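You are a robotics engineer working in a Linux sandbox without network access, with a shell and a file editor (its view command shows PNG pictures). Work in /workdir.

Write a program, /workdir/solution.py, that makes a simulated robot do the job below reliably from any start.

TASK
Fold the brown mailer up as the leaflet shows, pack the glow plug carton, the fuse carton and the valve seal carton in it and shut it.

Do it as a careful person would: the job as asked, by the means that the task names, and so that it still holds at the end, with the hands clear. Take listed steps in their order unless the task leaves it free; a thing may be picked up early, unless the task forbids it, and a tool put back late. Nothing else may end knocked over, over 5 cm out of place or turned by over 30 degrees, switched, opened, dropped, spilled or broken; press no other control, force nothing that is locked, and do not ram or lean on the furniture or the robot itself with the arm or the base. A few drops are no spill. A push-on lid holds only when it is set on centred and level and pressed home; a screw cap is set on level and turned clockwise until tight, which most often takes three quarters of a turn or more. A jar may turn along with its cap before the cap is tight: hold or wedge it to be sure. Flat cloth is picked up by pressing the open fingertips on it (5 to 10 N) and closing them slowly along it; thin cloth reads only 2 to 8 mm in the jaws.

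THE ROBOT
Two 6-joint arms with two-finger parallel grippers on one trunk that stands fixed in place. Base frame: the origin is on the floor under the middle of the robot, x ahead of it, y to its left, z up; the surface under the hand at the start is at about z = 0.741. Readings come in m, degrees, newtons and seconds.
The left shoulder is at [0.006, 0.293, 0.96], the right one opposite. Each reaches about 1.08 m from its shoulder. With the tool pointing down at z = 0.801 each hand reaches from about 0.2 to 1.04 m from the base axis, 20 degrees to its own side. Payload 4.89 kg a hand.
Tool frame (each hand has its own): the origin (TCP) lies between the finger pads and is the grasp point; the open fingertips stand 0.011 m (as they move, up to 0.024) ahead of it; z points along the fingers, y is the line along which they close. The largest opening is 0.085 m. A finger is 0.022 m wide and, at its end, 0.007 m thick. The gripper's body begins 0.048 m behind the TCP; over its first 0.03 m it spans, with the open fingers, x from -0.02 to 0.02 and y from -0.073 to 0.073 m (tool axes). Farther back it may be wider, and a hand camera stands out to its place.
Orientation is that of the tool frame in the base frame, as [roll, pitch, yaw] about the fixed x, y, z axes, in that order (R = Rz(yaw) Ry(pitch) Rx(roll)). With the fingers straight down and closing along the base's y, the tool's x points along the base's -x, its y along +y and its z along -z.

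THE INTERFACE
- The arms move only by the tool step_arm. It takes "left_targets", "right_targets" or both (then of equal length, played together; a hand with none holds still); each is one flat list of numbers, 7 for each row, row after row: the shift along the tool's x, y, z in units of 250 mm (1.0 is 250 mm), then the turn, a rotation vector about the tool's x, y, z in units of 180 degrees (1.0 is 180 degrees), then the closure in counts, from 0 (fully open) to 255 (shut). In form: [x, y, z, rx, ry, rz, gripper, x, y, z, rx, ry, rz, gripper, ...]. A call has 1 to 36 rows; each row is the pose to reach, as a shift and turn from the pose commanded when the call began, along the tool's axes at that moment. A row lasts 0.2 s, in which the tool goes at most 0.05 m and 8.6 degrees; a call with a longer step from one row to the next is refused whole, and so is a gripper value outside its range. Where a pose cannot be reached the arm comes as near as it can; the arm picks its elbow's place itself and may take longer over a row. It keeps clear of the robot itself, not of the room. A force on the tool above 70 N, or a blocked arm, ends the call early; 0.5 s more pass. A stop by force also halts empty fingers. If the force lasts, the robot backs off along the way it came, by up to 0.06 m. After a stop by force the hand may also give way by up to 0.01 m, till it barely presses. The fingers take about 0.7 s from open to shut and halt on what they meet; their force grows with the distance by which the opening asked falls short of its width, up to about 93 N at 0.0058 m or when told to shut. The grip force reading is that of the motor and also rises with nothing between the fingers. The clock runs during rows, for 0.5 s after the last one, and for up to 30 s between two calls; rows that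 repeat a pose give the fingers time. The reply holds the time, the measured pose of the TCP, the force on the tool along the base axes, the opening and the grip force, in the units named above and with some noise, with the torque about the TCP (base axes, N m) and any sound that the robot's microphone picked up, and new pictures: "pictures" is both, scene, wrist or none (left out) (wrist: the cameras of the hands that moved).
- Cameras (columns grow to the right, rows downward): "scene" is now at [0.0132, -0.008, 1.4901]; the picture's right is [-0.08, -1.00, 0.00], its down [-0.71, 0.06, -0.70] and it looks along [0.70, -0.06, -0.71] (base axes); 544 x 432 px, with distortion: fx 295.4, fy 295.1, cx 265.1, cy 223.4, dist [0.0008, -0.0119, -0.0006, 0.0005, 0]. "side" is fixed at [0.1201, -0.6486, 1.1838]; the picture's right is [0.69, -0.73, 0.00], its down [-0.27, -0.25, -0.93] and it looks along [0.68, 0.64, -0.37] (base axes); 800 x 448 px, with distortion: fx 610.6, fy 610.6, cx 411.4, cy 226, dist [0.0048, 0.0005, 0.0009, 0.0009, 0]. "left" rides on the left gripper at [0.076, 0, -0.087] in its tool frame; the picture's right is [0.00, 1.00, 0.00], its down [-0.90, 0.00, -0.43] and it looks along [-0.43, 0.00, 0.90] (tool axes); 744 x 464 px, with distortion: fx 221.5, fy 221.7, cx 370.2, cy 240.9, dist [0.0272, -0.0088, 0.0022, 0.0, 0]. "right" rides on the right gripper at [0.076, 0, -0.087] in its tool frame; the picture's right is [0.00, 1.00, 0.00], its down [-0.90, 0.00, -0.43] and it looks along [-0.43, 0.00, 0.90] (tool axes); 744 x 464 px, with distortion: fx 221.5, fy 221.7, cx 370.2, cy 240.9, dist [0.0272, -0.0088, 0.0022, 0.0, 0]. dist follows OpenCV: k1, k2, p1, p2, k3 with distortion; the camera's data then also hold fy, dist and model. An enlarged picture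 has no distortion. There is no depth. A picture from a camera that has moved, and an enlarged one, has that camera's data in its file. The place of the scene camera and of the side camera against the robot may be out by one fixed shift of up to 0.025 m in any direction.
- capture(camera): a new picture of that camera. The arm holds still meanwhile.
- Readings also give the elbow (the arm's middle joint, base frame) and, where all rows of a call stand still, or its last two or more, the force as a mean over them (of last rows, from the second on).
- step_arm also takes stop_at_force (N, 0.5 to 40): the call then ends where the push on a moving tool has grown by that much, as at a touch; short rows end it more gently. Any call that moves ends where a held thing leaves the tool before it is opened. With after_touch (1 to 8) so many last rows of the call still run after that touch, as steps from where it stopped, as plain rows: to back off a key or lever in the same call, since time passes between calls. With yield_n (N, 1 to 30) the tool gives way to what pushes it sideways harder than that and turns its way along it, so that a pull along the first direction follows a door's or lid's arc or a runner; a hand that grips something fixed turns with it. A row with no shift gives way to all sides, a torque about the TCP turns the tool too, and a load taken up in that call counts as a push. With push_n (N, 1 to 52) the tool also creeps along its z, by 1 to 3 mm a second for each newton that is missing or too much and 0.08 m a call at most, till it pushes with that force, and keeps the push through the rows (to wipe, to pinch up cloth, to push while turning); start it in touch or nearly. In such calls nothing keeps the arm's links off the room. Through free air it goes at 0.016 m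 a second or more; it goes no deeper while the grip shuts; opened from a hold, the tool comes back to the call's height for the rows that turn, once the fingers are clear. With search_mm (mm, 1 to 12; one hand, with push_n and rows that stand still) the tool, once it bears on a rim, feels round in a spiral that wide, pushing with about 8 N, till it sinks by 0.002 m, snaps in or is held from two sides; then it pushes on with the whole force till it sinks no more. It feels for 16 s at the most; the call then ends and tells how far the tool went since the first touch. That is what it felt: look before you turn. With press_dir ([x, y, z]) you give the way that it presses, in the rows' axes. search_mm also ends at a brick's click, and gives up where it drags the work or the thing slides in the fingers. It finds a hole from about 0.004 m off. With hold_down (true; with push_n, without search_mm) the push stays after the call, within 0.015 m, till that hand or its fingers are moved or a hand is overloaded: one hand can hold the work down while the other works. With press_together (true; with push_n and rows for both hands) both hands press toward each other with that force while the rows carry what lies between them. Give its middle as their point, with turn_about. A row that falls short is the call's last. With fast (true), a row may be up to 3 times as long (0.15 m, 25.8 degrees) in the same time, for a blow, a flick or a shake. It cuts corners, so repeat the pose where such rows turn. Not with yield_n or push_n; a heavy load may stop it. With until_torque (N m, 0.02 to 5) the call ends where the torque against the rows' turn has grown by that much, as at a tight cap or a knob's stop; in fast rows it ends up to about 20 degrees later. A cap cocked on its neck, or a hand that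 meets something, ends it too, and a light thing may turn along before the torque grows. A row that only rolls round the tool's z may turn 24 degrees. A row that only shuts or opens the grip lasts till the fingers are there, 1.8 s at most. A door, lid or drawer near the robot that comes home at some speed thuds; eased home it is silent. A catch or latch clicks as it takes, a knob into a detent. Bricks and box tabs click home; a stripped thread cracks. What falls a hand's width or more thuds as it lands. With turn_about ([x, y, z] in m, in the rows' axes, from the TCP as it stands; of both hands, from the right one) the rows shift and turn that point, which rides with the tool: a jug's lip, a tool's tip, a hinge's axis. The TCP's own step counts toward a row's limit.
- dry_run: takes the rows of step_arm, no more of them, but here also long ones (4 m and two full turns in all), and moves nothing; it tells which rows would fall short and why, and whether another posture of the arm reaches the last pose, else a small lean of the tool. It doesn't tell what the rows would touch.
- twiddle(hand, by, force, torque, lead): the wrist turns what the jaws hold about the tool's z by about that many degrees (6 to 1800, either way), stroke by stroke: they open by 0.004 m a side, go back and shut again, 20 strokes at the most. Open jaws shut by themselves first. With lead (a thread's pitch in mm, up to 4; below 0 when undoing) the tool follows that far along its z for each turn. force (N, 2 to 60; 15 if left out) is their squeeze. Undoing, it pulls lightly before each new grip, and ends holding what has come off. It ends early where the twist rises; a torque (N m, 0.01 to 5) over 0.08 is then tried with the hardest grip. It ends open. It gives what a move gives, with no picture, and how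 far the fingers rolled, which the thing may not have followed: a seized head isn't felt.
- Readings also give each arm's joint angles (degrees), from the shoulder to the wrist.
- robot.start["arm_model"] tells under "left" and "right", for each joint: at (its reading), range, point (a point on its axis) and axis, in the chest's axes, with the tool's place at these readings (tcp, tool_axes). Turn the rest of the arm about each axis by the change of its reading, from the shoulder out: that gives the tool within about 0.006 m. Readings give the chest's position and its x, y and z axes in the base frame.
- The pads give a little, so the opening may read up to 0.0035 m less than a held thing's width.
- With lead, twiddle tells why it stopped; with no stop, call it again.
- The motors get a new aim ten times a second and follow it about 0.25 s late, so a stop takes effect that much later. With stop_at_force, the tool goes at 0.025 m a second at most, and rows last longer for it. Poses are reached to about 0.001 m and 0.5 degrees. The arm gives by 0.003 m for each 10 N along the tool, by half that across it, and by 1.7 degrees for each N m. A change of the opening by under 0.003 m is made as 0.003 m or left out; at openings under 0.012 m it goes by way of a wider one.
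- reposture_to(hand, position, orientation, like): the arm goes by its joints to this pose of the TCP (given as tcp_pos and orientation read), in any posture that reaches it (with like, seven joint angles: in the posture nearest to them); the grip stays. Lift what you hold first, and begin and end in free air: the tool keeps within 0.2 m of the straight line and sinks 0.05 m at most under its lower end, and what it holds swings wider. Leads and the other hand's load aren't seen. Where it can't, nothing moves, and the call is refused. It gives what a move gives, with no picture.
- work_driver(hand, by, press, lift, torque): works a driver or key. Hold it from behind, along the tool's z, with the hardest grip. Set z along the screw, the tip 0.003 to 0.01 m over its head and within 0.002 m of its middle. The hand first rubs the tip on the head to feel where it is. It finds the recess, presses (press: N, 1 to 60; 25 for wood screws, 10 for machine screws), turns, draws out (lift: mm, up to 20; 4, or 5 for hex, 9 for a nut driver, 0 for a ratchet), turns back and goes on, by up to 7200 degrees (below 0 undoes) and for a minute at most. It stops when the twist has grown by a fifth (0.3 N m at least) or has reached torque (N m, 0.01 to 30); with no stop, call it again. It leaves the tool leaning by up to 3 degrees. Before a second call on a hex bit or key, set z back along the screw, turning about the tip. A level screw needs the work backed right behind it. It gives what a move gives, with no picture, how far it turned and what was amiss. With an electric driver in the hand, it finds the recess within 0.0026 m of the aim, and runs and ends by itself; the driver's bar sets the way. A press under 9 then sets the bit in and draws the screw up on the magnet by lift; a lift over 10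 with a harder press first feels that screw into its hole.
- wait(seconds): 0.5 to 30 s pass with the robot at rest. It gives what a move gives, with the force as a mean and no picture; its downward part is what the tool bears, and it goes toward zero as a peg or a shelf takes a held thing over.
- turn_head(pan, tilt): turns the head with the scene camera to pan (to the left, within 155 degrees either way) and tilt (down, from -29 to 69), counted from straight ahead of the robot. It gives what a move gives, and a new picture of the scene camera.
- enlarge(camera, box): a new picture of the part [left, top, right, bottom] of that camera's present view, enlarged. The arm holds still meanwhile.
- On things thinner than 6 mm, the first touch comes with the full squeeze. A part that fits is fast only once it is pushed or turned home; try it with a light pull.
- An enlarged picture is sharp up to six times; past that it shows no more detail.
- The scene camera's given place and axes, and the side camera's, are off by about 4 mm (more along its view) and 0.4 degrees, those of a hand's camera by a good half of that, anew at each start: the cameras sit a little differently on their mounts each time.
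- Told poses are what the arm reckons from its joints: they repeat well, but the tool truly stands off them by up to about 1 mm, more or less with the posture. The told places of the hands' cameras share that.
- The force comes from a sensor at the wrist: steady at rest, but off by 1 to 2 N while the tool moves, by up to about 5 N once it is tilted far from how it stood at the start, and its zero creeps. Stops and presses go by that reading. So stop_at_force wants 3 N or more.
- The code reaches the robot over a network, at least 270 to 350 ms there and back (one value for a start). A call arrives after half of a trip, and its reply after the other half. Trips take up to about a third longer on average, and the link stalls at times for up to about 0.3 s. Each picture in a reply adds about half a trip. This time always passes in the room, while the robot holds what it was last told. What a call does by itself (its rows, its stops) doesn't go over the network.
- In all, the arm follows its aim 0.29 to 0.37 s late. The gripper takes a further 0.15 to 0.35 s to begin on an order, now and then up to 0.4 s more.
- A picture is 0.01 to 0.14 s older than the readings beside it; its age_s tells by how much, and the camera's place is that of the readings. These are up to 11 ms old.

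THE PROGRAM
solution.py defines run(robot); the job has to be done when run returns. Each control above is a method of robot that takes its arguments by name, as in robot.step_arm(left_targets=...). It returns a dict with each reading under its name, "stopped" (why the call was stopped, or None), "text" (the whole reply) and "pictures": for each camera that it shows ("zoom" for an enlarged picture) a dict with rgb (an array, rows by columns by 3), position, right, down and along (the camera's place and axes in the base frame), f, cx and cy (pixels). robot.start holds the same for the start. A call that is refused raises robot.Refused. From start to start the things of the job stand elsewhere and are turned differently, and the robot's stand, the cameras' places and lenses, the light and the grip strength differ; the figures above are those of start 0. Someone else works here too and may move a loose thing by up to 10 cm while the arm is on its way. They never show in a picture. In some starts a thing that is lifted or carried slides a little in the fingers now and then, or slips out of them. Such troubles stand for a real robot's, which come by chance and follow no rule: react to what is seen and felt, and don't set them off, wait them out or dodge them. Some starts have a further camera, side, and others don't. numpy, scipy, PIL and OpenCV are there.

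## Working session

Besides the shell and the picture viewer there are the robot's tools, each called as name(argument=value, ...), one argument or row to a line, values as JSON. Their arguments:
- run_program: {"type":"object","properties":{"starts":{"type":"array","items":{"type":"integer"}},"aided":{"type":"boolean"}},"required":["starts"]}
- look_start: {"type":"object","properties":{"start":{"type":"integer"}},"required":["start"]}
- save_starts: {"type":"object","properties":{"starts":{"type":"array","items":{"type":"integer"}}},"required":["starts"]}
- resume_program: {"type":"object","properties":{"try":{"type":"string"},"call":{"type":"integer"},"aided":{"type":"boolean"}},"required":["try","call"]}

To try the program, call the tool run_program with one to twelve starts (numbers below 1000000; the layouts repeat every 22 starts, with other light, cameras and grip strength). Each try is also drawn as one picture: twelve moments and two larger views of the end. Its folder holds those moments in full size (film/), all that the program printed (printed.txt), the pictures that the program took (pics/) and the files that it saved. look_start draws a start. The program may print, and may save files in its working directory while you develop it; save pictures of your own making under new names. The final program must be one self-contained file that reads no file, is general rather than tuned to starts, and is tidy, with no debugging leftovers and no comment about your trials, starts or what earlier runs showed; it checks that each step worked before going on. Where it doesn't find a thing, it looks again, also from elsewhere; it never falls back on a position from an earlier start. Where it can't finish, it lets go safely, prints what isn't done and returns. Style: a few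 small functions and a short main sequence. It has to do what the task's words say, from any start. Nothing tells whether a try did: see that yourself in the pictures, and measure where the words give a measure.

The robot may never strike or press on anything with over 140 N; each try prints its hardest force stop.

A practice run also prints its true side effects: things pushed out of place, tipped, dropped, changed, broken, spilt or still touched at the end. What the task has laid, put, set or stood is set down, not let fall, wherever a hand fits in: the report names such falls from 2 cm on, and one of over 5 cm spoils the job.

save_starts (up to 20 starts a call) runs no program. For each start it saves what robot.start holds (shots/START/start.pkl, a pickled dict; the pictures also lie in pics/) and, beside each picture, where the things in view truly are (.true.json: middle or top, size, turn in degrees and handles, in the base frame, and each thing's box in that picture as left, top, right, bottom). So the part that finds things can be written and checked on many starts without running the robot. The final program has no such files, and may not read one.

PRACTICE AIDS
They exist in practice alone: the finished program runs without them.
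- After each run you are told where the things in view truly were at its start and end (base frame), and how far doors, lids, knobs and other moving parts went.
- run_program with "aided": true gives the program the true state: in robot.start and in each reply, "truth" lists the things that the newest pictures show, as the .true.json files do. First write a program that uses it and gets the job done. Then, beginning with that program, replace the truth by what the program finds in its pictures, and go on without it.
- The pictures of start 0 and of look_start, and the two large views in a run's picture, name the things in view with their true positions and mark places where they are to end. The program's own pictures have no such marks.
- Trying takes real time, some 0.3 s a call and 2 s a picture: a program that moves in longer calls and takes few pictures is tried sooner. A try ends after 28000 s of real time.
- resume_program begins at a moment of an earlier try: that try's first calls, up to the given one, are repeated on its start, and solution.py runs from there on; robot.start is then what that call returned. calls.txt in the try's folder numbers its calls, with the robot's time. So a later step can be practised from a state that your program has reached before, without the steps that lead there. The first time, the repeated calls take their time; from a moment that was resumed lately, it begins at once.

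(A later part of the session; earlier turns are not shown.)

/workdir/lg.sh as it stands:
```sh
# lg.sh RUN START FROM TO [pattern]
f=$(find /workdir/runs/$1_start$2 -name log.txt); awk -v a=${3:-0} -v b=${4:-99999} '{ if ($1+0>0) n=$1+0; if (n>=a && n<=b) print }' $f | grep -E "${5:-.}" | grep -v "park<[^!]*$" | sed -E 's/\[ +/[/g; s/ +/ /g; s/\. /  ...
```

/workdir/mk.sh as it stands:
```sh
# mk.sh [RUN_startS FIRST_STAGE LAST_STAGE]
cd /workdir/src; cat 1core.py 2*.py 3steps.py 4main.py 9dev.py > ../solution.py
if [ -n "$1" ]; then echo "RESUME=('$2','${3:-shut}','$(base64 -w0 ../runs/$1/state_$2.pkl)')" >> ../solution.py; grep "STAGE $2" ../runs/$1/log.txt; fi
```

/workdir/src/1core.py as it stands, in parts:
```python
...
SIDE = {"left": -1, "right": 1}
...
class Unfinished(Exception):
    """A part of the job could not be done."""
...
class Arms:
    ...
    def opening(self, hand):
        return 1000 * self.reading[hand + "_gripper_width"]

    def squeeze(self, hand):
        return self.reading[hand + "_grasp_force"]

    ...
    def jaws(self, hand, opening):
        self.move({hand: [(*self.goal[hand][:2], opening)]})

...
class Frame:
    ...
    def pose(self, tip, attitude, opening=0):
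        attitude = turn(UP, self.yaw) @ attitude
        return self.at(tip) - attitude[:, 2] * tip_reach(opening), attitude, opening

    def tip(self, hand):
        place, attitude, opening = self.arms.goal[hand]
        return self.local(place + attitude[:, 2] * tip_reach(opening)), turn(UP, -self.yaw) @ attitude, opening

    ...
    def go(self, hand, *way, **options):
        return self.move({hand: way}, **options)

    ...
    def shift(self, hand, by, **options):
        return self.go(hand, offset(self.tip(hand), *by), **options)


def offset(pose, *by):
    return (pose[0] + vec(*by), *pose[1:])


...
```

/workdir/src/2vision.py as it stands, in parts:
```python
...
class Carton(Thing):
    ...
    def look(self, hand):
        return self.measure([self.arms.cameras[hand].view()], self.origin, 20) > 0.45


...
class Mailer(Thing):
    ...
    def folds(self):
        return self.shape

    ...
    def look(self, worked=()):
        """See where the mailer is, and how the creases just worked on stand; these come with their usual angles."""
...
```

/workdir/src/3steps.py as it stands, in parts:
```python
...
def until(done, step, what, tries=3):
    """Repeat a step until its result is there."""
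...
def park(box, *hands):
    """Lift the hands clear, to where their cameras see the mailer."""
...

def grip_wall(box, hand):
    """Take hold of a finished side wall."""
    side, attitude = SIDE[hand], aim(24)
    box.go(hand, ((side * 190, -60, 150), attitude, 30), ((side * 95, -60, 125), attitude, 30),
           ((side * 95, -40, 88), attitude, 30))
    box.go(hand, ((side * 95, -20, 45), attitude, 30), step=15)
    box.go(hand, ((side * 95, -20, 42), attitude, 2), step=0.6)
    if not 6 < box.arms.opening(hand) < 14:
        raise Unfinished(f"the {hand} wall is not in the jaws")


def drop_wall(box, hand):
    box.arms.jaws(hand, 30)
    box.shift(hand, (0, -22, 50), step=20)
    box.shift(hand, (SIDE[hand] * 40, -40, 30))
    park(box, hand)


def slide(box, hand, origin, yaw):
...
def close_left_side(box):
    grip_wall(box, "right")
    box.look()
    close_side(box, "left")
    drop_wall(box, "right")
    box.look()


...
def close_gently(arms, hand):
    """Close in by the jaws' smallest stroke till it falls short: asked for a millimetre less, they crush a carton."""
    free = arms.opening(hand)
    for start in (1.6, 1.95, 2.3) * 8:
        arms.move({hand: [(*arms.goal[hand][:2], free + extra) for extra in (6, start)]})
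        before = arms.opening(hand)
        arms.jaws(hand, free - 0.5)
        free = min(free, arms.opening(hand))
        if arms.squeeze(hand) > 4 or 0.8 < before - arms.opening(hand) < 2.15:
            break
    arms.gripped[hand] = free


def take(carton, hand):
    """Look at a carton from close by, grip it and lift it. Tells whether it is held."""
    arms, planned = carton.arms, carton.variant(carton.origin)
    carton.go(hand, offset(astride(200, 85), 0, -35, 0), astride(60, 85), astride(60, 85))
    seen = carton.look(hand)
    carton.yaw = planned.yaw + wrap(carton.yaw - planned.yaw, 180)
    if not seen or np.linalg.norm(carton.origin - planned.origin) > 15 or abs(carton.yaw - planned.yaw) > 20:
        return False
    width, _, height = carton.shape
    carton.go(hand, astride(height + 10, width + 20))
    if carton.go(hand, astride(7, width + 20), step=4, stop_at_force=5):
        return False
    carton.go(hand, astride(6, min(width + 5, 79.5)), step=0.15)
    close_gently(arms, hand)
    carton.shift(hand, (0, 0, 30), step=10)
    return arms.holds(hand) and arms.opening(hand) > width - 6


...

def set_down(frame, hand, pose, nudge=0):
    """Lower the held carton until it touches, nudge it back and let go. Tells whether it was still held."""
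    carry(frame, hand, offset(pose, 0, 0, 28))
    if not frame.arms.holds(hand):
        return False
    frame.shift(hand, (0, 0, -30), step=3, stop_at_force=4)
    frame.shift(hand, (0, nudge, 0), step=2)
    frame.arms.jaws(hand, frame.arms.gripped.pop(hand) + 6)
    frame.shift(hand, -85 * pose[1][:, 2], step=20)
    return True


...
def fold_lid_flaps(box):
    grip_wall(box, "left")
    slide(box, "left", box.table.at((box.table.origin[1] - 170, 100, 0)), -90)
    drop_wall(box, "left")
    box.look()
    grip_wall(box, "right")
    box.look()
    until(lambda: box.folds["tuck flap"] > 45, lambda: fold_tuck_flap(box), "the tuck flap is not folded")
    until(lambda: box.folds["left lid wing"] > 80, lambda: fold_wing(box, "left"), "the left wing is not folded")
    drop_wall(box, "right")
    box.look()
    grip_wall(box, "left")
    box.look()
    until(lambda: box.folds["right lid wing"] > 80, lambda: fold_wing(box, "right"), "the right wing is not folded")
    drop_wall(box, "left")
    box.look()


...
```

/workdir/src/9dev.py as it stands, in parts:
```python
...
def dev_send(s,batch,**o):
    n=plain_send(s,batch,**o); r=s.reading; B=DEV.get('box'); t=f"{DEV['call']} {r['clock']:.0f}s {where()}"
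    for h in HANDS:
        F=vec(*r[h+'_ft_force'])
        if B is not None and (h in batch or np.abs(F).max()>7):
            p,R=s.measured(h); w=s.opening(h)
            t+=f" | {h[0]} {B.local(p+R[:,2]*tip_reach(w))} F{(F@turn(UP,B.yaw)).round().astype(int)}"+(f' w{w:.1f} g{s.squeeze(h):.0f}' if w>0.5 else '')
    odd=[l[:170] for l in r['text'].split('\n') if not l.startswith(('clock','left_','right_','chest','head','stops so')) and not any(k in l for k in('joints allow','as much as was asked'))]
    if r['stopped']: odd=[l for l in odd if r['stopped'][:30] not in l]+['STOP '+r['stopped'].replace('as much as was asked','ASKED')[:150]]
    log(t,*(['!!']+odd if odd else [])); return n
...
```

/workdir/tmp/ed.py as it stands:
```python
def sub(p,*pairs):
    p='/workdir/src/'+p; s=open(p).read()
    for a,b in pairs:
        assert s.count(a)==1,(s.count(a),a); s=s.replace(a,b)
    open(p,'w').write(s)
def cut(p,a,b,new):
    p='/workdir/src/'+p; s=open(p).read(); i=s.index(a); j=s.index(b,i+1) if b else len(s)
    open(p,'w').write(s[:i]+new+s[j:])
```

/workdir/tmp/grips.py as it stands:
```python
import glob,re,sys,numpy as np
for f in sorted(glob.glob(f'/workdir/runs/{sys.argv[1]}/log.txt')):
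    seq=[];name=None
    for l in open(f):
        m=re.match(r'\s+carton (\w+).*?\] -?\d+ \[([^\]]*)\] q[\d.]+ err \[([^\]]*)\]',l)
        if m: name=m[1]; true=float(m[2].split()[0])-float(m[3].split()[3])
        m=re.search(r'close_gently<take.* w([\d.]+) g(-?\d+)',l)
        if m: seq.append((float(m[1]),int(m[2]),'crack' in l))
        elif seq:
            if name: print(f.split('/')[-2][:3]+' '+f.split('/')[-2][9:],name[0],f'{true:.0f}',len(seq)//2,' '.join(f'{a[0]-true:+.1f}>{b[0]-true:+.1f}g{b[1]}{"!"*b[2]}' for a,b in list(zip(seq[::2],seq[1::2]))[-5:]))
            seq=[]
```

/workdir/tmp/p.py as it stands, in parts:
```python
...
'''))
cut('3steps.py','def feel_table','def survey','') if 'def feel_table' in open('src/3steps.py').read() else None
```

resume_program(
  try="091_start160039",
  call=463,
  aided=true,
)

```text
start 160039: the program ran to its end; ended at 1336 s after 72 calls; force stops 0; side effects: post fuses broken; post box right side is still touched; post box right inner is still touched; picture: runs/093_start160039/film.png
truly, at the start (base frame, m): brown mailer middle [0.723, 0.068, 0.749], turned -90.0 degrees; glow plug carton middle [0.931, 0.284, 0.757], turned 4.0 degrees; brown mailer inside top [0.727, 0.068, 0.75], turned -90.0 degrees; fuse carton middle [0.776, -0.338, 0.755], turned -60.0 degrees; valve seal carton middle [0.628, -0.256, 0.756], turned -49.0 degrees; brown mailer left wall top middle [0.723, 0.239, 0.749], turned to 0.0 degrees (shut 90.0, open 0.0); brown mailer left outer wall middle [0.723, 0.201, 0.749], turned to -0.0 degrees (shut 90.0, open 0.0); brown mailer left inner wall middle [0.724, 0.276, 0.749], turned to 0.0 degrees (shut 90.0, open 0.0); brown mailer left front ear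 middle [0.634, 0.189, 0.749], turned to -0.0 degrees (shut 90.0, open 0.0); brown mailer left back ear middle [0.813, 0.188, 0.749], turned to 0.0 degrees (shut 90.0, open 0.0); brown mailer front wall middle [0.632, 0.068, 0.749], turned to 0.0 degrees (shut 90.0, open 0.0); brown mailer right inner wall middle [0.722, -0.14, 0.749], turned to 0.0 degrees (shut 90.0, open 0.0); brown mailer back wall middle [0.814, 0.068, 0.749], turned to -0.0 degrees (shut 90.0, open 0.0); brown mailer right wall top middle [0.722, -0.103, 0.749], turned to 0.0 degrees (shut 90.0, open 0.0); brown mailer left lid wing middle [0.903, 0.18, 0.749], turned to 0.0 degrees (shut 90.0, open 0.0); brown mailer right front ear middle [0.632, -0.052, 0.749], turned to -0.0 degrees (shut 90.0, open 0.0)
truly, at the end (base frame, m): brown mailer middle [0.675, 0.043, 0.749], turned -90.0 degrees; glow plug carton middle [0.714, 0.053, 0.76], turned -89.0 degrees; brown mailer inside top [0.679, 0.043, 0.75], turned -90.0 degrees; fuse carton middle [0.671, 0.003, 0.758], turned -90.0 degrees; valve seal carton middle [0.661, 0.084, 0.759], turned 0.0 degrees; brown mailer right front ear middle [0.644, -0.053, 0.782], turned to 89.6 degrees (shut 90.0, open 0.0); brown mailer right wall top middle [0.676, -0.052, 0.818], turned to 91.4 degrees (shut 90.0, open 0.0); brown mailer right inner wall middle [0.676, -0.049, 0.784], turned to 89.0 degrees (shut 90.0, open 0.0); brown mailer right outer wall middle [0.676, -0.056, 0.784], turned to 90.0 degrees (shut 90.0, open 0.0); brown mailer front wall middle [0.619, 0.042, 0.783], turned to 89.6 degrees (shut 90.0, open 0.0); brown mailer right lid wing middle [0.734, -0.07, 0.873], turned to 1.2 degrees (shut 90.0, open 0.0); brown mailer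 back wall middle [0.732, 0.043, 0.784], turned to 89.6 degrees (shut 90.0, open 0.0); brown mailer lid middle [0.734, 0.043, 0.873], turned to -1.0 degrees (shut 90.0, open 0.0); brown mailer left inner wall middle [0.675, 0.134, 0.783], turned to 85.9 degrees (shut 90.0, open 0.0); brown mailer left front ear middle [0.644, 0.138, 0.782], turned to 89.5 degrees (shut 90.0, open 0.0); brown mailer left wall top middle [0.675, 0.138, 0.818], turned to 93.5 degrees (shut 90.0, open 0.0)
truly, parts that move: brown mailer left wall top turns from 90 (shut) to 0 (open) degrees: 0 at the start, 0 to 93.6 on the way, 93.5 at the end; brown mailer left outer wall turns from 90 (shut) to 0 (open) degrees: -0 at the start, -0 to 89.6 on the way, 89.6 at the end; brown mailer left inner wall turns from 90 (shut) to 0 (open) degrees: 0 at the start, 0 to 85.9 on the way, 85.9 at the end; brown mailer left front ear turns from 90 (shut) to 0 (open) degrees: -0 at the start, -0 to 89.5 on the way, 89.5 at the end; brown mailer left back ear turns from 90 (shut) to 0 (open) degrees: 0 at the start, 0 to 0 on the way, 0 at the end; brown mailer front wall turns from 90 (shut) to 0 (open) degrees: 0 at the start, 0 to 89.6 on the way, 89.6 at the end; brown mailer right inner wall turns from 90 (shut) to 0 (open) degrees: 0 at the start, 0 to 89.1 on the way, 89 at the end; brown mailer back wall turns from 90 (shut) to 0 (open) degrees: -0 at the start, -0 to 89.6 on the way, 89.6 at the end
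start 0 [0.747, 0.75] g[-11.  40.] f[39. -3.] v[-42. -12.]
  mean [ 1.   2.6 17.1 31.4  0. ] sd [0.1 0.2 0.1 0.3 0. ]
rim 0 [0.747, 0.75] g[-11.  39.] f[39. -3.] v[-42. -13.]
  mean [ 0.1 -1.6  0.9  6.   9.5] sd [0.1 0.2 0.2 0.2 0. ]
8 42 0 [0.747, 0.75] g[-11.  39.] f[40. -3.] v[-42. -12.]
  mean [-0.5 -1.2 -2.9  6.   9.5] sd [0.1 0.2 0.1 0.3 0. ]
8 46 1 [0.747, 0.753] g[-10.7  40.1] f[39.  -2.3] v[-42.1 -11.7]
  mean [-0.3 -1.  -2.8 38.4  9.5] sd [0.1 0.2 0.2 0.2 0. ]
2 46 1 [0.747, 0.753] g[-10.7  40.1] f[39.  -3.3] v[-42.1 -11.7]
  mean [-0.6 -0.9  1.9 38.5  9.5] sd [0.6 0.4 1.2 0.3 0. ]
2 42 0 [0.747, 0.75] g[-9.7 39.1] f[40.  -4.3] v[-41.1 -13.7]
None 535 [0. 0. 0.] l=1 tf=0 llw=0 rlw=0
```

```bash
cd /workdir && cat > tmp/e1.py <<'EOF'
import sys; sys.path.insert(0,'tmp')
from ed import *
sub('3steps.py',
('''def set_down(frame, hand, pose, nudge=0):
    """Lower the held carton until it touches, nudge it back and let go. Tells whether it was still held."""''',
'''def set_down(frame, hand, pose, nudge=0):
    """Lower the held carton, nudge it back, set it down and let go. Tells whether it was still held."""'''),
('''    frame.shift(hand, (0, 0, -30), step=3, stop_at_force=4)
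    frame.shift(hand, (0, nudge, 0), step=2)
''','''    touched = frame.shift(hand, (0, 0, -24), step=3, stop_at_force=4)
    frame.go(hand, *[offset(frame.tip(hand), 0, v, 2 * touched) for v in (0, nudge)], step=2)
    frame.shift(hand, (0, 0, pose[0][2] - 2 - frame.tip(hand)[0][2]), step=3, stop_at_force=4)
'''),
('''min(width + 5, 79.5)''','''min(width + 5, 78.3)'''),
('''        arms.jaws(hand, free - 0.5)
''','''        arms.jaws(hand, free - 0.4)
'''),
('''arms.squeeze(hand) > 4 or 0.8''','''arms.squeeze(hand) > 1.8 or 0.8'''),
('''def grip_wall(box, hand):
    """Take hold of a finished side wall."""''','''def grip_wall(box, hand, lift=0):
    """Take hold of a finished side wall; lifted a little, the mailer does not judder on the table."""'''),
('''attitude, 2), step=0.6)
    if not 6 < box.arms.opening(hand) < 14:
        raise Unfinished(f"the {hand} wall is not in the jaws")
''','''attitude, 2), step=0.6)
    if not 6 < box.arms.opening(hand) < 14:
        raise Unfinished(f"the {hand} wall is not in the jaws")
    box.shift(hand, (0, 0, lift), step=2)
    box.look()
'''),
('''    grip_wall(box, "right")
    box.look()
    close_side''','''    grip_wall(box, "right")
    close_side'''),
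('''    grip_wall(box, "right")
    box.look()
    until(lambda: box.folds["tuck''','''    grip_wall(box, "right", lift=3.5)
    until(lambda: box.folds["tuck'''),
('''    grip_wall(box, "left")
    box.look()
    until(''','''    grip_wall(box, "left", lift=3.5)
    until('''),
('''    box.shift(hand, (SIDE[hand] * 40, -40, 30))
    park(box, hand)
''','''    box.shift(hand, (SIDE[hand] * 40, -40, 30))
    park(box, hand)
    box.look()
'''))
s=open('src/3steps.py').read()
import re
s,n=re.subn(r'(    drop_wall\(box, "\w+"\)\n)    box.look\(\)\n',r'\1',s); print(n)
open('src/3steps.py','w').write(s)
EOF
python3 tmp/e1.py; grep -n -A16 "^def fold_lid_flaps" src/3steps.py; sh mk.sh 091_start160039 fold_lid_flaps
```

```text
4
640:def fold_lid_flaps(box):
641-    grip_wall(box, "left")
642-    slide(box, "left", box.table.at((box.table.origin[1] - 170, 100, 0)), -90)
643-    drop_wall(box, "left")
644-    grip_wall(box, "right", lift=3.5)
645-    until(lambda: box.folds["tuck flap"] > 45, lambda: fold_tuck_flap(box), "the tuck flap is not folded")
646-    until(lambda: box.folds["left lid wing"] > 80, lambda: fold_wing(box, "left"), "the left wing is not folded")
647-    drop_wall(box, "right")
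648-    grip_wall(box, "left", lift=3.5)
649-    until(lambda: box.folds["right lid wing"] > 80, lambda: fold_wing(box, "right"), "the right wing is not folded")
650-    drop_wall(box, "left")
651-
652-
653-def straddle(lid, flap, on_flap, on_lid):
654-    """Left hand with one fingertip on the flap and one on the lid, so far from the crease between them."""
655-    folds = {"back wall": 90, "lid": lid, "tuck flap": flap}
656-    near, far = on_panel("tuck flap", (5, 235.2 + on_flap, 0), folds), on_panel("lid", (5, 235.2 - on_lid, 0), folds)
463 ==== STAGE fold_lid_flaps
```

resume_program(
  try="091_start160039",
  call=463,
  aided=true,
)

```text
start 160039: the program ran to its end; ended at 1150 s after 105 calls; force stops 0; side effects: post fuses broken; picture: runs/094_start160039/film.png
truly, at the start (base frame, m): brown mailer middle [0.723, 0.068, 0.749], turned -90.0 degrees; glow plug carton middle [0.931, 0.284, 0.757], turned 4.0 degrees; brown mailer inside top [0.727, 0.068, 0.75], turned -90.0 degrees; fuse carton middle [0.776, -0.338, 0.755], turned -60.0 degrees; valve seal carton middle [0.628, -0.256, 0.756], turned -49.0 degrees; brown mailer left wall top middle [0.723, 0.239, 0.749], turned to 0.0 degrees (shut 90.0, open 0.0); brown mailer left outer wall middle [0.723, 0.201, 0.749], turned to -0.0 degrees (shut 90.0, open 0.0); brown mailer left inner wall middle [0.724, 0.276, 0.749], turned to 0.0 degrees (shut 90.0, open 0.0); brown mailer left front ear middle [0.634, 0.189, 0.749], turned to -0.0 degrees (shut 90.0, open 0.0); brown mailer left back ear middle [0.813, 0.188, 0.749], turned to 0.0 degrees (shut 90.0, open 0.0); brown mailer front wall middle [0.632, 0.068, 0.749], turned to 0.0 degrees (shut 90.0,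 open 0.0); brown mailer right inner wall middle [0.722, -0.14, 0.749], turned to 0.0 degrees (shut 90.0, open 0.0); brown mailer back wall middle [0.814, 0.068, 0.749], turned to -0.0 degrees (shut 90.0, open 0.0); brown mailer right wall top middle [0.722, -0.103, 0.749], turned to 0.0 degrees (shut 90.0, open 0.0); brown mailer left lid wing middle [0.903, 0.18, 0.749], turned to 0.0 degrees (shut 90.0, open 0.0); brown mailer right front ear middle [0.632, -0.052, 0.749], turned to -0.0 degrees (shut 90.0, open 0.0)
truly, at the end (base frame, m): brown mailer middle [0.673, 0.169, 0.749], turned -90.0 degrees; brown mailer inside top [0.677, 0.169, 0.75], turned -90.0 degrees; brown mailer left wall top middle [0.674, 0.264, 0.818], turned to 90.8 degrees (shut 90.0, open 0.0); brown mailer right wall top middle [0.673, 0.073, 0.818], turned to 90.1 degrees (shut 90.0, open 0.0); brown mailer left front ear middle [0.642, 0.264, 0.782], turned to 89.5 degrees (shut 90.0, open 0.0); brown mailer left outer wall middle [0.674, 0.267, 0.784], turned to 89.6 degrees (shut 90.0, open 0.0); brown mailer right front ear middle [0.641, 0.074, 0.782], turned to 89.5 degrees (shut 90.0, open 0.0); brown mailer right outer wall middle [0.673, 0.07, 0.784], turned to 89.6 degrees (shut 90.0, open 0.0); brown mailer left inner wall middle [0.674, 0.26, 0.784], turned to 88.6 degrees (shut 90.0, open 0.0); brown mailer left lid wing middle [0.676, 0.253, 0.79], turned to 96.2 degrees (shut 90.0, open 0.0); brown mailer right inner wall middle [0.673, 0.077, 0.784], turned to 89.4 degrees (shut 90.0, open 0.0); brown mailer right lid wing middle [0.674, 0.085, 0.79], turned to 98.0 degrees (shut 90.0, open 0.0); brown mailer lid middle [0.674, 0.169, 0.815], turned to 91.5 degrees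 (shut 90.0, open 0.0); brown mailer front wall middle [0.616, 0.169, 0.783], turned to 89.4 degrees (shut 90.0, open 0.0); brown mailer tuck flap middle [0.62, 0.169, 0.782], turned to 88.1 degrees (shut 90.0, open 0.0); brown mailer back wall middle [0.729, 0.168, 0.783], turned to 90.9 degrees (shut 90.0, open 0.0)
truly, parts that move: brown mailer left wall top turns from 90 (shut) to 0 (open) degrees: 0 at the start, 0 to 93.6 on the way, 90.8 at the end; brown mailer left outer wall turns from 90 (shut) to 0 (open) degrees: -0 at the start, -0 to 89.7 on the way, 89.6 at the end; brown mailer left inner wall turns from 90 (shut) to 0 (open) degrees: 0 at the start, 0 to 88.6 on the way, 88.6 at the end; brown mailer left front ear turns from 90 (shut) to 0 (open) degrees: -0 at the start, -0 to 89.5 on the way, 89.5 at the end; brown mailer left back ear turns from 90 (shut) to 0 (open) degrees: 0 at the start, 0 to 89.5 on the way, 89.5 at the end; brown mailer front wall turns from 90 (shut) to 0 (open) degrees: 0 at the start, 0 to 89.6 on the way, 89.4 at the end; brown mailer right inner wall turns from 90 (shut) to 0 (open) degrees: 0 at the start, 0 to 89.4 on the way, 89.4 at the end; brown mailer back wall turns from 90 (shut) to 0 (open) degrees: -0 at the start, -0 to 91.1 on the way, 90.9 at the end
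shut 568 [1.5 1.5 0.4] tf=83
```

```bash
cd /workdir && sh lg.sh 094 160039 0 9999 "inside|LOOK" 150 | awk '/LOOK/{printf "%s ",$0; next}1'
```

```text
470 LOOK grip_wall<fold_lid_flaps q0.48 moved [-0.1 -0.3] -0.0 err [-0.5 0.4 0.1]  inside g[-10 40 12.5] y0 t0 f[40 -3 10.5] y-1 t0 v[-41 -12 11.5] y-90 t0
479 LOOK drop_wall<fold_lid_flaps q0.54 moved [1 -0.1] -0.1 err [0 0.7 -0.1]  inside g[-11 40 12.5] y0 t0 f[40 -3 10.5] y-1 t0 v[-42 -12 11.5] y-90 t0
486 LOOK grip_wall<fold_lid_flaps q0.44 moved [0.8 1.1] -0.1 err [0.8 0.8 0.3]  inside g[-11 39 12.5] y0 t0 f[39 -4 10.5] y-1 t0 v[-42 -13 11.5] y-90 t0
497 LOOK fold_tuck_flap<fold_lid_flaps q0.46 moved [-0.1 -0.2] 0.1 err [0.7 0.6 0.4] tf=61/55  inside g[-10 39 12.5] y0 t1 f[40 -4 11.5] y-1 t1 v[-41 -13 11.5] y-90 t1
507 LOOK fold_wing<fold_lid_flaps q0.44 moved [0.3 0.2] 0.0 err [0 0.8 -0.1] llw=92/nan  inside g[-11 40 12.5] y0 t1 f[39 -4 10.5] y-1 t1 v[-41 -13 11.5] y-90 t1
514 LOOK drop_wall<fold_lid_flaps q0.52 moved [-0.8 -0.8] -0.1 err [-0.8 -0 -0.1]  inside g[-11 40 12.5] y0 t0 f[39 -4 10.5] y-1 t0 v[-42 -12 11.5] y-90 t0
521 LOOK grip_wall<fold_lid_flaps q0.49 moved [-1.2 0.6] -0.1 err [-0.9 0.5 -0.3]  inside g[-10 40 12.5] y0 t0 f[40 -4 9.5] y-1 t0 v[-41 -13 12.5] y-90 t0
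532 LOOK fold_wing<fold_lid_flaps q0.47 moved [-0.6 1 ] 0.0 err [-1.5 1.5 -0.2] rlw=95/nan  inside g[-11 40 12.5] y0 t0 f[39 -3 9.5] y-1 t0 v[-41 -12 12.5] y-90 t0
539 LOOK drop_wall<fold_lid_flaps q0.50 moved [2.1 -1.5] -0.0 err [-0.4 0 -0.3]  inside g[-12 40 12.5] y0 t0 f[38 -3 10.5] y-1 t0 v[-42 -12 11.5] y-90 t0
547 LOOK hold_rim<shut q0.48 moved [0 0.1] 0.2 err [0.6 0.1 -0.1]  inside g[-11 40 12.5] y0 t0 f[39 -3 10.5] y-1 t0 v[-41 -12 11.5] y-90 t0
557 LOOK shut_lid<shut q0.46 moved [-1.1 1.8] -0.2 err [-0.5 0.9 -0.2] l=92/91 tf=83/88  inside g[-11 40 12.5] y0 t0 f[39 -3 10.5] y-1 t0 v[-41 -12 11.5] y-90 t0
562 LOOK shut<persist q0.54 moved [0.4 -0.7] -0.3 err [-0.1 0.2 -0.1]  inside g[-10 40 12.5] y0 t0 f[39 -4 10.5] y-1 t0 v[-41 -12 11.5] y-90 t0
```

```bash
cd /workdir && sh mk.sh && sed -i "s/g{s.squeeze(h):.0f}/g{s.squeeze(h):.1f}/" src/9dev.py && sed -i 's/g(-?\\d+)/g(-?[\\d.]+)/; s/int(m\[2\])/float(m[2])/' tmp/grips.py && sh mk.sh
```

```text
(no output)
```

run_program(
  starts=[160039,22008,436101,300001,300002,300003,300004,300005,300006,300007,300008,300009],
  aided=true,
)

```text
start 160039: the program ran to its end; ended at 1005 s after 498 calls; force stops 0; side effects: none; picture: runs/095_start160039/film.png
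truly, at the start (base frame, m): brown mailer middle [0.723, 0.068, 0.749], turned -90.0 degrees; glow plug carton middle [0.931, 0.284, 0.757], turned 4.0 degrees; brown mailer inside top [0.727, 0.068, 0.75], turned -90.0 degrees; fuse carton middle [0.776, -0.338, 0.755], turned -60.0 degrees; valve seal carton middle [0.628, -0.256, 0.756], turned -49.0 degrees; brown mailer left wall top middle [0.723, 0.239, 0.749], turned to 0.0 degrees (shut 90.0, open 0.0); brown mailer left outer wall middle [0.723, 0.201, 0.749], turned to -0.0 degrees (shut 90.0, open 0.0); brown mailer left inner wall middle [0.724, 0.276, 0.749], turned to 0.0 degrees (shut 90.0, open 0.0); brown mailer left front ear middle [0.634, 0.189, 0.749], turned to -0.0 degrees (shut 90.0, open 0.0); brown mailer left back ear middle [0.813, 0.188, 0.749], turned to 0.0 degrees (shut 90.0, open 0.0); brown mailer front wall middle [0.632, 0.068, 0.749], turned to 0.0 degrees (shut 90.0, open 0.0); brown mailer right inner wall middle [0.722, -0.14, 0.749], turned to 0.0 degrees (shut 90.0, open 0.0); brown mailer back wall middle [0.814, 0.068, 0.749], turned to -0.0 degrees (shut 90.0, open 0.0); brown mailer right wall top middle [0.722, -0.103, 0.749], turned to 0.0 degrees (shut 90.0, open 0.0); brown mailer left lid wing middle [0.903, 0.18, 0.749], turned to 0.0 degrees (shut 90.0, open 0.0); brown mailer right front ear middle [0.632, -0.052, 0.749], turned to -0.0 degrees (shut 90.0, open 0.0)
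truly, at the end (base frame, m): brown mailer middle [0.671, 0.17, 0.749], turned -90.0 degrees; glow plug carton middle [0.71, 0.182, 0.76], turned -90.0 degrees; brown mailer inside top [0.675, 0.17, 0.75], turned -90.0 degrees; fuse carton middle [0.67, 0.133, 0.758], turned -91.0 degrees; valve seal carton middle [0.662, 0.212, 0.759], turned 0.0 degrees; brown mailer left wall top middle [0.672, 0.265, 0.818], turned to 91.0 degrees (shut 90.0, open 0.0); brown mailer right wall top middle [0.67, 0.075, 0.818], turned to 91.4 degrees (shut 90.0, open 0.0); brown mailer left front ear middle [0.64, 0.265, 0.782], turned to 89.5 degrees (shut 90.0, open 0.0); brown mailer left outer wall middle [0.672, 0.268, 0.784], turned to 89.6 degrees (shut 90.0, open 0.0); brown mailer right front ear middle [0.638, 0.075, 0.782], turned to 89.5 degrees (shut 90.0, open 0.0); brown mailer right outer wall middle [0.67, 0.071, 0.784], turned to 89.6 degrees (shut 90.0, open 0.0); brown mailer left inner wall middle [0.672, 0.261, 0.784], turned to 88.4 degrees (shut 90.0, open 0.0); brown mailer left lid wing middle [0.673, 0.254, 0.79], turned to 96.0 degrees (shut 90.0, open 0.0); brown mailer right inner wall middle [0.67, 0.078, 0.784], turned to 88.0 degrees (shut 90.0, open 0.0); brown mailer right lid wing middle [0.672, 0.085, 0.79], turned to 95.9 degrees (shut 90.0, open 0.0); brown mailer left back ear middle [0.702, 0.265, 0.782], turned to 89.5 degrees (shut 90.0, open 0.0)
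truly, parts that move: brown mailer left wall top turns from 90 (shut) to 0 (open) degrees: 0 at the start, 0 to 94.4 on the way, 91 at the end; brown mailer left outer wall turns from 90 (shut) to 0 (open) degrees: -0 at the start, -0 to 90.3 on the way, 89.6 at the end; brown mailer left inner wall turns from 90 (shut) to 0 (open) degrees: 0 at the start, 0 to 108.4 on the way, 88.4 at the end; brown mailer left front ear turns from 90 (shut) to 0 (open) degrees: -0 at the start, -0 to 152.6 on the way, 89.5 at the end; brown mailer left back ear turns from 90 (shut) to 0 (open) degrees: 0 at the start, -21.9 to 151.2 on the way, 89.5 at the end; brown mailer front wall turns from 90 (shut) to 0 (open) degrees: 0 at the start, -3.7 to 131 on the way, 89.4 at the end; brown mailer right inner wall turns from 90 (shut) to 0 (open) degrees: 0 at the start, 0 to 110 on the way, 88 at the end; brown mailer back wall turns from 90 (shut) to 0 (open) degrees: -0 at the start, -0.6 to 144.7 on the way, 90.9 at the end
shut 498 [1.9 1.3 0.8]

start 22008: the program ran to its end; ended at 997 s after 481 calls; force stops 0; side effects: none; picture: runs/095_start22008/film.png
truly, at the start (base frame, m): brown mailer middle [0.771, 0.041, 0.739], turned -57.0 degrees; glow plug carton middle [0.874, 0.371, 0.747], turned 159.0 degrees; brown mailer inside top [0.775, 0.043, 0.74], turned -57.0 degrees; fuse carton middle [0.964, -0.242, 0.746], turned 166.0 degrees; valve seal carton middle [0.785, -0.269, 0.746], turned -87.0 degrees; brown mailer left inner wall middle [0.658, 0.216, 0.739], turned to 0.0 degrees (shut 90.0, open 0.0); brown mailer left wall top middle [0.678, 0.184, 0.739], turned to 0.0 degrees (shut 90.0, open 0.0); brown mailer left outer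 wall middle [0.699, 0.153, 0.739], turned to -0.0 degrees (shut 90.0, open 0.0); brown mailer left front ear middle [0.631, 0.093, 0.739], turned to -0.0 degrees (shut 90.0, open 0.0); brown mailer left back ear middle [0.781, 0.191, 0.739], turned to 0.0 degrees (shut 90.0, open 0.0); brown mailer left lid wing middle [0.861, 0.234, 0.739], turned to 0.0 degrees (shut 90.0, open 0.0); brown mailer front wall middle [0.695, -0.008, 0.739], turned to 0.0 degrees (shut 90.0, open 0.0); brown mailer back wall middle [0.848, 0.091, 0.739], turned to -0.0 degrees (shut 90.0, open 0.0); brown mailer lid middle [0.922, 0.14, 0.739], turned to -0.0 degrees (shut 90.0, open 0.0); brown mailer right front ear middle [0.762, -0.108, 0.739], turned to -0.0 degrees (shut 90.0, open 0.0)
truly, at the end (base frame, m): brown mailer middle [0.74, 0.171, 0.739], turned -91.0 degrees; glow plug carton middle [0.78, 0.182, 0.75], turned 89.0 degrees; brown mailer inside top [0.744, 0.171, 0.74], turned -91.0 degrees; fuse carton middle [0.736, 0.134, 0.749], turned 90.0 degrees; valve seal carton middle [0.733, 0.217, 0.749], turned 179.0 degrees; brown mailer left wall top middle [0.741, 0.266, 0.808], turned to 91.7 degrees (shut 90.0, open 0.0); brown mailer right wall top middle [0.739, 0.076, 0.808], turned to 91.3 degrees (shut 90.0, open 0.0); brown mailer left front ear middle [0.71, 0.267, 0.772], turned to 89.5 degrees (shut 90.0, open 0.0); brown mailer right front ear middle [0.707, 0.077, 0.772], turned to 89.5 degrees (shut 90.0, open 0.0); brown mailer left outer wall middle [0.741, 0.27, 0.774], turned to 89.6 degrees (shut 90.0, open 0.0); brown mailer right outer wall middle [0.739, 0.073, 0.774], turned to 89.6 degrees (shut 90.0, open 0.0); brown mailer left inner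 wall middle [0.741, 0.263, 0.774], turned to 87.7 degrees (shut 90.0, open 0.0); brown mailer left lid wing middle [0.743, 0.256, 0.78], turned to 95.1 degrees (shut 90.0, open 0.0); brown mailer right inner wall middle [0.739, 0.08, 0.774], turned to 88.1 degrees (shut 90.0, open 0.0); brown mailer right lid wing middle [0.74, 0.087, 0.78], turned to 95.6 degrees (shut 90.0, open 0.0); brown mailer right back ear middle [0.769, 0.076, 0.772], turned to 89.5 degrees (shut 90.0, open 0.0)
truly, parts that move: brown mailer left inner wall turns from 90 (shut) to 0 (open) degrees: 0 at the start, 0 to 100 on the way, 87.7 at the end; brown mailer left wall top turns from 90 (shut) to 0 (open) degrees: 0 at the start, 0 to 94.9 on the way, 91.7 at the end; brown mailer left outer wall turns from 90 (shut) to 0 (open) degrees: -0 at the start, -0 to 90.3 on the way, 89.6 at the end; brown mailer left front ear turns from 90 (shut) to 0 (open) degrees: -0 at the start, -0 to 152.1 on the way, 89.5 at the end; brown mailer left back ear turns from 90 (shut) to 0 (open) degrees: 0 at the start, -25.2 to 149.9 on the way, 89.5 at the end; brown mailer left lid wing turns from 90 (shut) to 0 (open) degrees: 0 at the start, -0.3 to 168.3 on the way, 95.1 at the end; brown mailer front wall turns from 90 (shut) to 0 (open) degrees: 0 at the start, -3.9 to 130.6 on the way, 89.4 at the end; brown mailer back wall turns from 90 (shut) to 0 (open) degrees: -0 at the start, -0.8 to 146.1 on the way, 90.9 at the end
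shut 481 [2.1 2.3 0.8]

start 436101: the program ran to its end; ended at 1034 s after 516 calls; force stops 0; side effects: none; picture: runs/095_start436101/film.png
truly, at the start (base frame, m): brown mailer middle [0.74, -0.241, 0.75], turned -109.0 degrees; glow plug carton middle [0.772, 0.214, 0.757], turned 146.0 degrees; brown mailer inside top [0.744, -0.242, 0.751], turned -109.0 degrees; fuse carton middle [0.642, -0.569, 0.757], turned -132.0 degrees; valve seal carton middle [0.81, -0.537, 0.756], turned 123.0 degrees; brown mailer left front ear middle [0.694, -0.098, 0.75], turned to -0.0 degrees (shut 90.0, open 0.0); brown mailer front wall middle [0.654, -0.211, 0.75], turned to 0.0 degrees (shut 90.0, open 0.0); brown mailer left wall top middle [0.795, -0.079, 0.75], turned to 0.0 degrees (shut 90.0, open 0.0); brown mailer left inner wall middle [0.807, -0.044, 0.75], turned to 0.0 degrees (shut 90.0, open 0.0); brown mailer left outer wall middle [0.783, -0.115, 0.75], turned to -0.0 degrees (shut 90.0, open 0.0); brown mailer right front ear middle [0.616, -0.325, 0.75], turned to -0.0 degrees (shut 90.0, open 0.0); brown mailer right inner wall middle [0.672, -0.437, 0.75], turned to 0.0 degrees (shut 90.0, open 0.0); brown mailer right wall top middle [0.684, -0.402, 0.75], turned to 0.0 degrees (shut 90.0, open 0.0); brown mailer right outer wall middle [0.697, -0.366, 0.75], turned to -0.0 degrees (shut 90.0, open 0.0); brown mailer left back ear middle [0.863, -0.156, 0.75], turned to 0.0 degrees (shut 90.0, open 0.0)
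truly, at the end (base frame, m): brown mailer middle [0.698, 0.164, 0.75], turned -90.0 degrees; glow plug carton middle [0.736, 0.177, 0.76], turned 90.0 degrees; brown mailer inside top [0.702, 0.164, 0.751], turned -90.0 degrees; fuse carton middle [0.696, 0.126, 0.76], turned -90.0 degrees; valve seal carton middle [0.691, 0.207, 0.759], turned 180.0 degrees; brown mailer left wall top middle [0.699, 0.259, 0.819], turned to 91.2 degrees (shut 90.0, open 0.0); brown mailer right wall top middle [0.697, 0.068, 0.819], turned to 89.9 degrees (shut 90.0, open 0.0); brown mailer left front ear middle [0.667, 0.259, 0.783], turned to 89.5 degrees (shut 90.0, open 0.0); brown mailer left outer wall middle [0.699, 0.262, 0.785], turned to 89.6 degrees (shut 90.0, open 0.0); brown mailer right front ear middle [0.665, 0.069, 0.783], turned to 89.5 degrees (shut 90.0, open 0.0); brown mailer right outer wall middle [0.697, 0.065, 0.785], turned to 89.6 degrees (shut 90.0, open 0.0); brown mailer left inner wall middle [0.698, 0.255, 0.785], turned to 88.2 degrees (shut 90.0, open 0.0); brown mailer left lid wing middle [0.7, 0.248, 0.791], turned to 95.1 degrees (shut 90.0, open 0.0); brown mailer right inner wall middle [0.697, 0.072, 0.785], turned to 89.5 degrees (shut 90.0, open 0.0); brown mailer right lid wing middle [0.699, 0.079, 0.791], turned to 96.0 degrees (shut 90.0, open 0.0); brown mailer left back ear middle [0.729, 0.258, 0.783], turned to 89.5 degrees (shut 90.0, open 0.0)
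truly, parts that move: brown mailer left front ear turns from 90 (shut) to 0 (open) degrees: -0 at the start, -0 to 150.4 on the way, 89.5 at the end; brown mailer front wall turns from 90 (shut) to 0 (open) degrees: 0 at the start, -3.7 to 133 on the way, 89.4 at the end; brown mailer left wall top turns from 90 (shut) to 0 (open) degrees: 0 at the start, 0 to 94.5 on the way, 91.2 at the end; brown mailer left inner wall turns from 90 (shut) to 0 (open) degrees: 0 at the start, 0 to 108.7 on the way, 88.2 at the end; brown mailer left outer wall turns from 90 (shut) to 0 (open) degrees: -0 at the start, -0 to 90.5 on the way, 89.6 at the end; brown mailer right front ear turns from 90 (shut) to 0 (open) degrees: -0 at the start, -0 to 149.6 on the way, 89.5 at the end; brown mailer right inner wall turns from 90 (shut) to 0 (open) degrees: 0 at the start, 0 to 109.5 on the way, 89.5 at the end; brown mailer right wall top turns from 90 (shut) to 0 (open) degrees: 0 at the start, 0 to 93.4 on the way, 89.9 at the end
shut 516 [1.2 2.2 1. ] tf=84

start 300001: the program ran to its end; ended at 791 s after 386 calls; force stops 0; side effects: none; picture: runs/095_start300001/film.png
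truly, at the start (base frame, m): brown mailer middle [0.763, 0.03, 0.745], turned -69.0 degrees; glow plug carton middle [0.782, 0.334, 0.753], turned -111.0 degrees; brown mailer inside top [0.767, 0.032, 0.747], turned -69.0 degrees; fuse carton middle [0.778, -0.27, 0.751], turned 5.0 degrees; valve seal carton middle [0.893, -0.313, 0.752], turned 113.0 degrees; brown mailer right front ear middle [0.722, -0.114, 0.745], turned to -0.0 degrees (shut 90.0, open 0.0); brown mailer left inner wall middle [0.69, 0.225, 0.745], turned to 0.0 degrees (shut 90.0, open 0.0); brown mailer left wall top middle [0.703, 0.19, 0.745], turned to 0.0 degrees (shut 90.0, open 0.0); brown mailer front wall middle [0.679, -0.002, 0.745], turned to 0.0 degrees (shut 90.0, open 0.0); brown mailer left outer wall middle [0.716, 0.155, 0.745], turned to -0.0 degrees (shut 90.0, open 0.0); brown mailer left front ear middle [0.637, 0.111, 0.745], turned to -0.0 degrees (shut 90.0, open 0.0); brown mailer right wall top middle [0.824, -0.129, 0.745], turned to 0.0 degrees (shut 90.0, open 0.0); brown mailer right inner wall middle [0.837, -0.164, 0.745], turned to 0.0 degrees (shut 90.0, open 0.0); brown mailer right outer wall middle [0.811, -0.094, 0.745], turned to -0.0 degrees (shut 90.0, open 0.0); brown mailer left back ear middle [0.805, 0.175, 0.745], turned to 0.0 degrees (shut 90.0, open 0.0); brown mailer left lid wing middle [0.892, 0.2, 0.745], turned to 0.0 degrees (shut 90.0, open 0.0)
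truly, at the end (base frame, m): brown mailer middle [0.744, 0.022, 0.802], turned -81.0 degrees; glow plug carton middle [0.744, 0.262, 0.753], turned 99.0 degrees; brown mailer inside top [0.746, 0.022, 0.798], turned -81.0 degrees; fuse carton middle [0.778, -0.27, 0.751], turned 5.0 degrees; valve seal carton middle [0.893, -0.313, 0.752], turned 113.0 degrees; brown mailer right front ear middle [0.79, -0.067, 0.834], turned to 89.5 degrees (shut 90.0, open 0.0); brown mailer left front ear middle [0.762, 0.121, 0.834], turned to 89.5 degrees (shut 90.0, open 0.0); brown mailer right outer wall middle [0.793, -0.07, 0.803], turned to 89.6 degrees (shut 90.0, open 0.0); brown mailer right inner wall middle [0.792, -0.063, 0.803], turned to 87.2 degrees (shut 90.0, open 0.0); brown mailer left outer wall middle [0.764, 0.124, 0.803], turned to 89.6 degrees (shut 90.0, open 0.0); brown mailer left inner wall middle [0.765, 0.117, 0.803], turned to 86.1 degrees (shut 90.0, open 0.0); brown mailer left wall top middle [0.798, 0.126, 0.803], turned to 93.3 degrees (shut 90.0, open 0.0); brown mailer right wall top middle [0.826, -0.062, 0.803], turned to 92.2 degrees (shut 90.0, open 0.0); brown mailer right back ear middle [0.791, -0.067, 0.772], turned to 89.5 degrees (shut 90.0, open 0.0); brown mailer left back ear middle [0.763, 0.121, 0.772], turned to 89.5 degrees (shut 90.0, open 0.0); brown mailer front wall middle [0.777, 0.027, 0.859], turned to 89.5 degrees (shut 90.0, open 0.0)
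truly, parts that move: brown mailer right front ear turns from 90 (shut) to 0 (open) degrees: -0 at the start, -0 to 147.9 on the way, 89.5 at the end; brown mailer left inner wall turns from 90 (shut) to 0 (open) degrees: 0 at the start, 0 to 108.2 on the way, 86.1 at the end; brown mailer left wall top turns from 90 (shut) to 0 (open) degrees: 0 at the start, 0 to 94.5 on the way, 93.3 at the end; brown mailer front wall turns from 90 (shut) to 0 (open) degrees: 0 at the start, -3.8 to 125.4 on the way, 89.5 at the end; brown mailer left outer wall turns from 90 (shut) to 0 (open) degrees: -0 at the start, -0 to 90.3 on the way, 89.6 at the end; brown mailer left front ear turns from 90 (shut) to 0 (open) degrees: -0 at the start, -0 to 148.2 on the way, 89.5 at the end; brown mailer right wall top turns from 90 (shut) to 0 (open) degrees: 0 at the start, 0 to 94.6 on the way, 92.2 at the end; brown mailer right inner wall turns from 90 (shut) to 0 (open) degrees: 0 at the start, 0 to 109.5 on the way, 87.2 at the end
Trying again, since the mailer is not to be seen where it was.
Trying again, since the mailer is not to be seen where it was.
Not done: packing the cartons, shutting the mailer (the mailer is not to be seen where it was).
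pack 386 [ 3.3 57.6  0.4] bw=81 l=107 tf=80 llw=0 rlw=4

start 300002: the program ran to its end; ended at 1057 s after 516 calls; force stops 0; side effects: none; picture: runs/095_start300002/film.png
truly, at the start (base frame, m): brown mailer middle [0.727, 0.068, 0.74], turned -63.0 degrees; glow plug carton middle [0.723, 0.413, 0.748], turned 40.0 degrees; brown mailer inside top [0.731, 0.07, 0.741], turned -63.0 degrees; fuse carton middle [0.731, -0.212, 0.746], turned -33.0 degrees; valve seal carton middle [0.914, -0.19, 0.747], turned -142.0 degrees; brown mailer right front ear middle [0.703, -0.08, 0.74], turned to -0.0 degrees (shut 90.0, open 0.0); brown mailer right inner wall middle [0.823, -0.117, 0.74], turned to 0.0 degrees (shut 90.0, open 0.0); brown mailer right wall top middle [0.806, -0.084, 0.74], turned to 0.0 degrees (shut 90.0, open 0.0); brown mailer left inner wall middle [0.631, 0.252, 0.74], turned to 0.0 degrees (shut 90.0, open 0.0); brown mailer right outer wall middle [0.788, -0.05, 0.74], turned to -0.0 degrees (shut 90.0, open 0.0); brown mailer left wall top middle [0.648, 0.219, 0.74], turned to 0.0 degrees (shut 90.0, open 0.0); brown mailer left outer wall middle [0.666, 0.186, 0.74], turned to -0.0 degrees (shut 90.0, open 0.0); brown mailer left front ear middle [0.592, 0.133, 0.74], turned to -0.0 degrees (shut 90.0, open 0.0); brown mailer front wall middle [0.646, 0.026, 0.74], turned to 0.0 degrees (shut 90.0, open 0.0); brown mailer left back ear middle [0.751, 0.216, 0.74], turned to 0.0 degrees (shut 90.0, open 0.0); brown mailer right back ear middle [0.862, 0.003, 0.74], turned to 0.0 degrees (shut 90.0, open 0.0)
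truly, at the end (base frame, m): brown mailer middle [0.7, 0.176, 0.74], turned -90.0 degrees; glow plug carton middle [0.739, 0.187, 0.751], turned -90.0 degrees; brown mailer inside top [0.704, 0.176, 0.741], turned -90.0 degrees; fuse carton middle [0.7, 0.137, 0.749], turned -89.0 degrees; valve seal carton middle [0.69, 0.218, 0.75], turned -180.0 degrees; brown mailer left wall top middle [0.7, 0.271, 0.809], turned to 91.2 degrees (shut 90.0, open 0.0); brown mailer right wall top middle [0.7, 0.081, 0.809], turned to 91.1 degrees (shut 90.0, open 0.0); brown mailer left front ear middle [0.668, 0.271, 0.773], turned to 89.5 degrees (shut 90.0, open 0.0); brown mailer right front ear middle [0.668, 0.081, 0.773], turned to 89.5 degrees (shut 90.0, open 0.0); brown mailer left outer wall middle [0.7, 0.275, 0.775], turned to 89.6 degrees (shut 90.0, open 0.0); brown mailer right outer wall middle [0.7, 0.078, 0.775], turned to 89.6 degrees (shut 90.0, open 0.0); brown mailer left inner wall middle [0.7, 0.267, 0.775], turned to 88.2 degrees (shut 90.0, open 0.0); brown mailer left lid wing middle [0.701, 0.261, 0.781], turned to 94.7 degrees (shut 90.0, open 0.0); brown mailer right inner wall middle [0.7, 0.085, 0.775], turned to 88.3 degrees (shut 90.0, open 0.0); brown mailer right lid wing middle [0.702, 0.092, 0.781], turned to 95.5 degrees (shut 90.0, open 0.0); brown mailer left back ear middle [0.73, 0.271, 0.773], turned to 89.5 degrees (shut 90.0, open 0.0)
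truly, parts that move: brown mailer right front ear turns from 90 (shut) to 0 (open) degrees: -0 at the start, -0 to 150.7 on the way, 89.5 at the end; brown mailer right inner wall turns from 90 (shut) to 0 (open) degrees: 0 at the start, 0 to 101.4 on the way, 88.3 at the end; brown mailer right wall top turns from 90 (shut) to 0 (open) degrees: 0 at the start, 0 to 94.6 on the way, 91.1 at the end; brown mailer left inner wall turns from 90 (shut) to 0 (open) degrees: 0 at the start, 0 to 109.8 on the way, 88.2 at the end; brown mailer right outer wall turns from 90 (shut) to 0 (open) degrees: -0 at the start, -0 to 90.3 on the way, 89.6 at the end; brown mailer left wall top turns from 90 (shut) to 0 (open) degrees: 0 at the start, 0 to 94.6 on the way, 91.2 at the end; brown mailer left outer wall turns from 90 (shut) to 0 (open) degrees: -0 at the start, -0 to 90.1 on the way, 89.6 at the end; brown mailer left front ear turns from 90 (shut) to 0 (open) degrees: -0 at the start, -0 to 150.6 on the way, 89.5 at the end
shut 516 [0.9 1.7 0.5] tf=84

start 300003: the program ran to its end; ended at 996 s after 500 calls; force stops 0; side effects: none; picture: runs/095_start300003/film.png
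truly, at the start (base frame, m): brown mailer middle [0.723, 0.068, 0.749], turned -90.0 degrees; glow plug carton middle [0.931, 0.284, 0.757], turned 4.0 degrees; brown mailer inside top [0.727, 0.068, 0.75], turned -90.0 degrees; fuse carton middle [0.776, -0.338, 0.755], turned -60.0 degrees; valve seal carton middle [0.628, -0.256, 0.756], turned -49.0 degrees; brown mailer left front ear middle [0.634, 0.189, 0.749], turned to -0.0 degrees (shut 90.0, open 0.0); brown mailer right inner wall middle [0.722, -0.14, 0.749], turned to 0.0 degrees (shut 90.0, open 0.0); brown mailer right wall top middle [0.722, -0.103, 0.749], turned to 0.0 degrees (shut 90.0, open 0.0); brown mailer front wall middle [0.632, 0.068, 0.749], turned to 0.0 degrees (shut 90.0, open 0.0); brown mailer left outer wall middle [0.723, 0.201, 0.749], turned to -0.0 degrees (shut 90.0, open 0.0); brown mailer right front ear middle [0.632, -0.052, 0.749], turned to -0.0 degrees (shut 90.0, open 0.0); brown mailer left wall top middle [0.723, 0.239, 0.749], turned to 0.0 degrees (shut 90.0, open 0.0); brown mailer left inner wall middle [0.724, 0.276, 0.749], turned to 0.0 degrees (shut 90.0, open 0.0); brown mailer right outer wall middle [0.722, -0.065, 0.749], turned to -0.0 degrees (shut 90.0, open 0.0); brown mailer left back ear middle [0.813, 0.188, 0.749], turned to 0.0 degrees (shut 90.0, open 0.0); brown mailer right back ear middle [0.812, -0.053, 0.749], turned to 0.0 degrees (shut 90.0, open 0.0)
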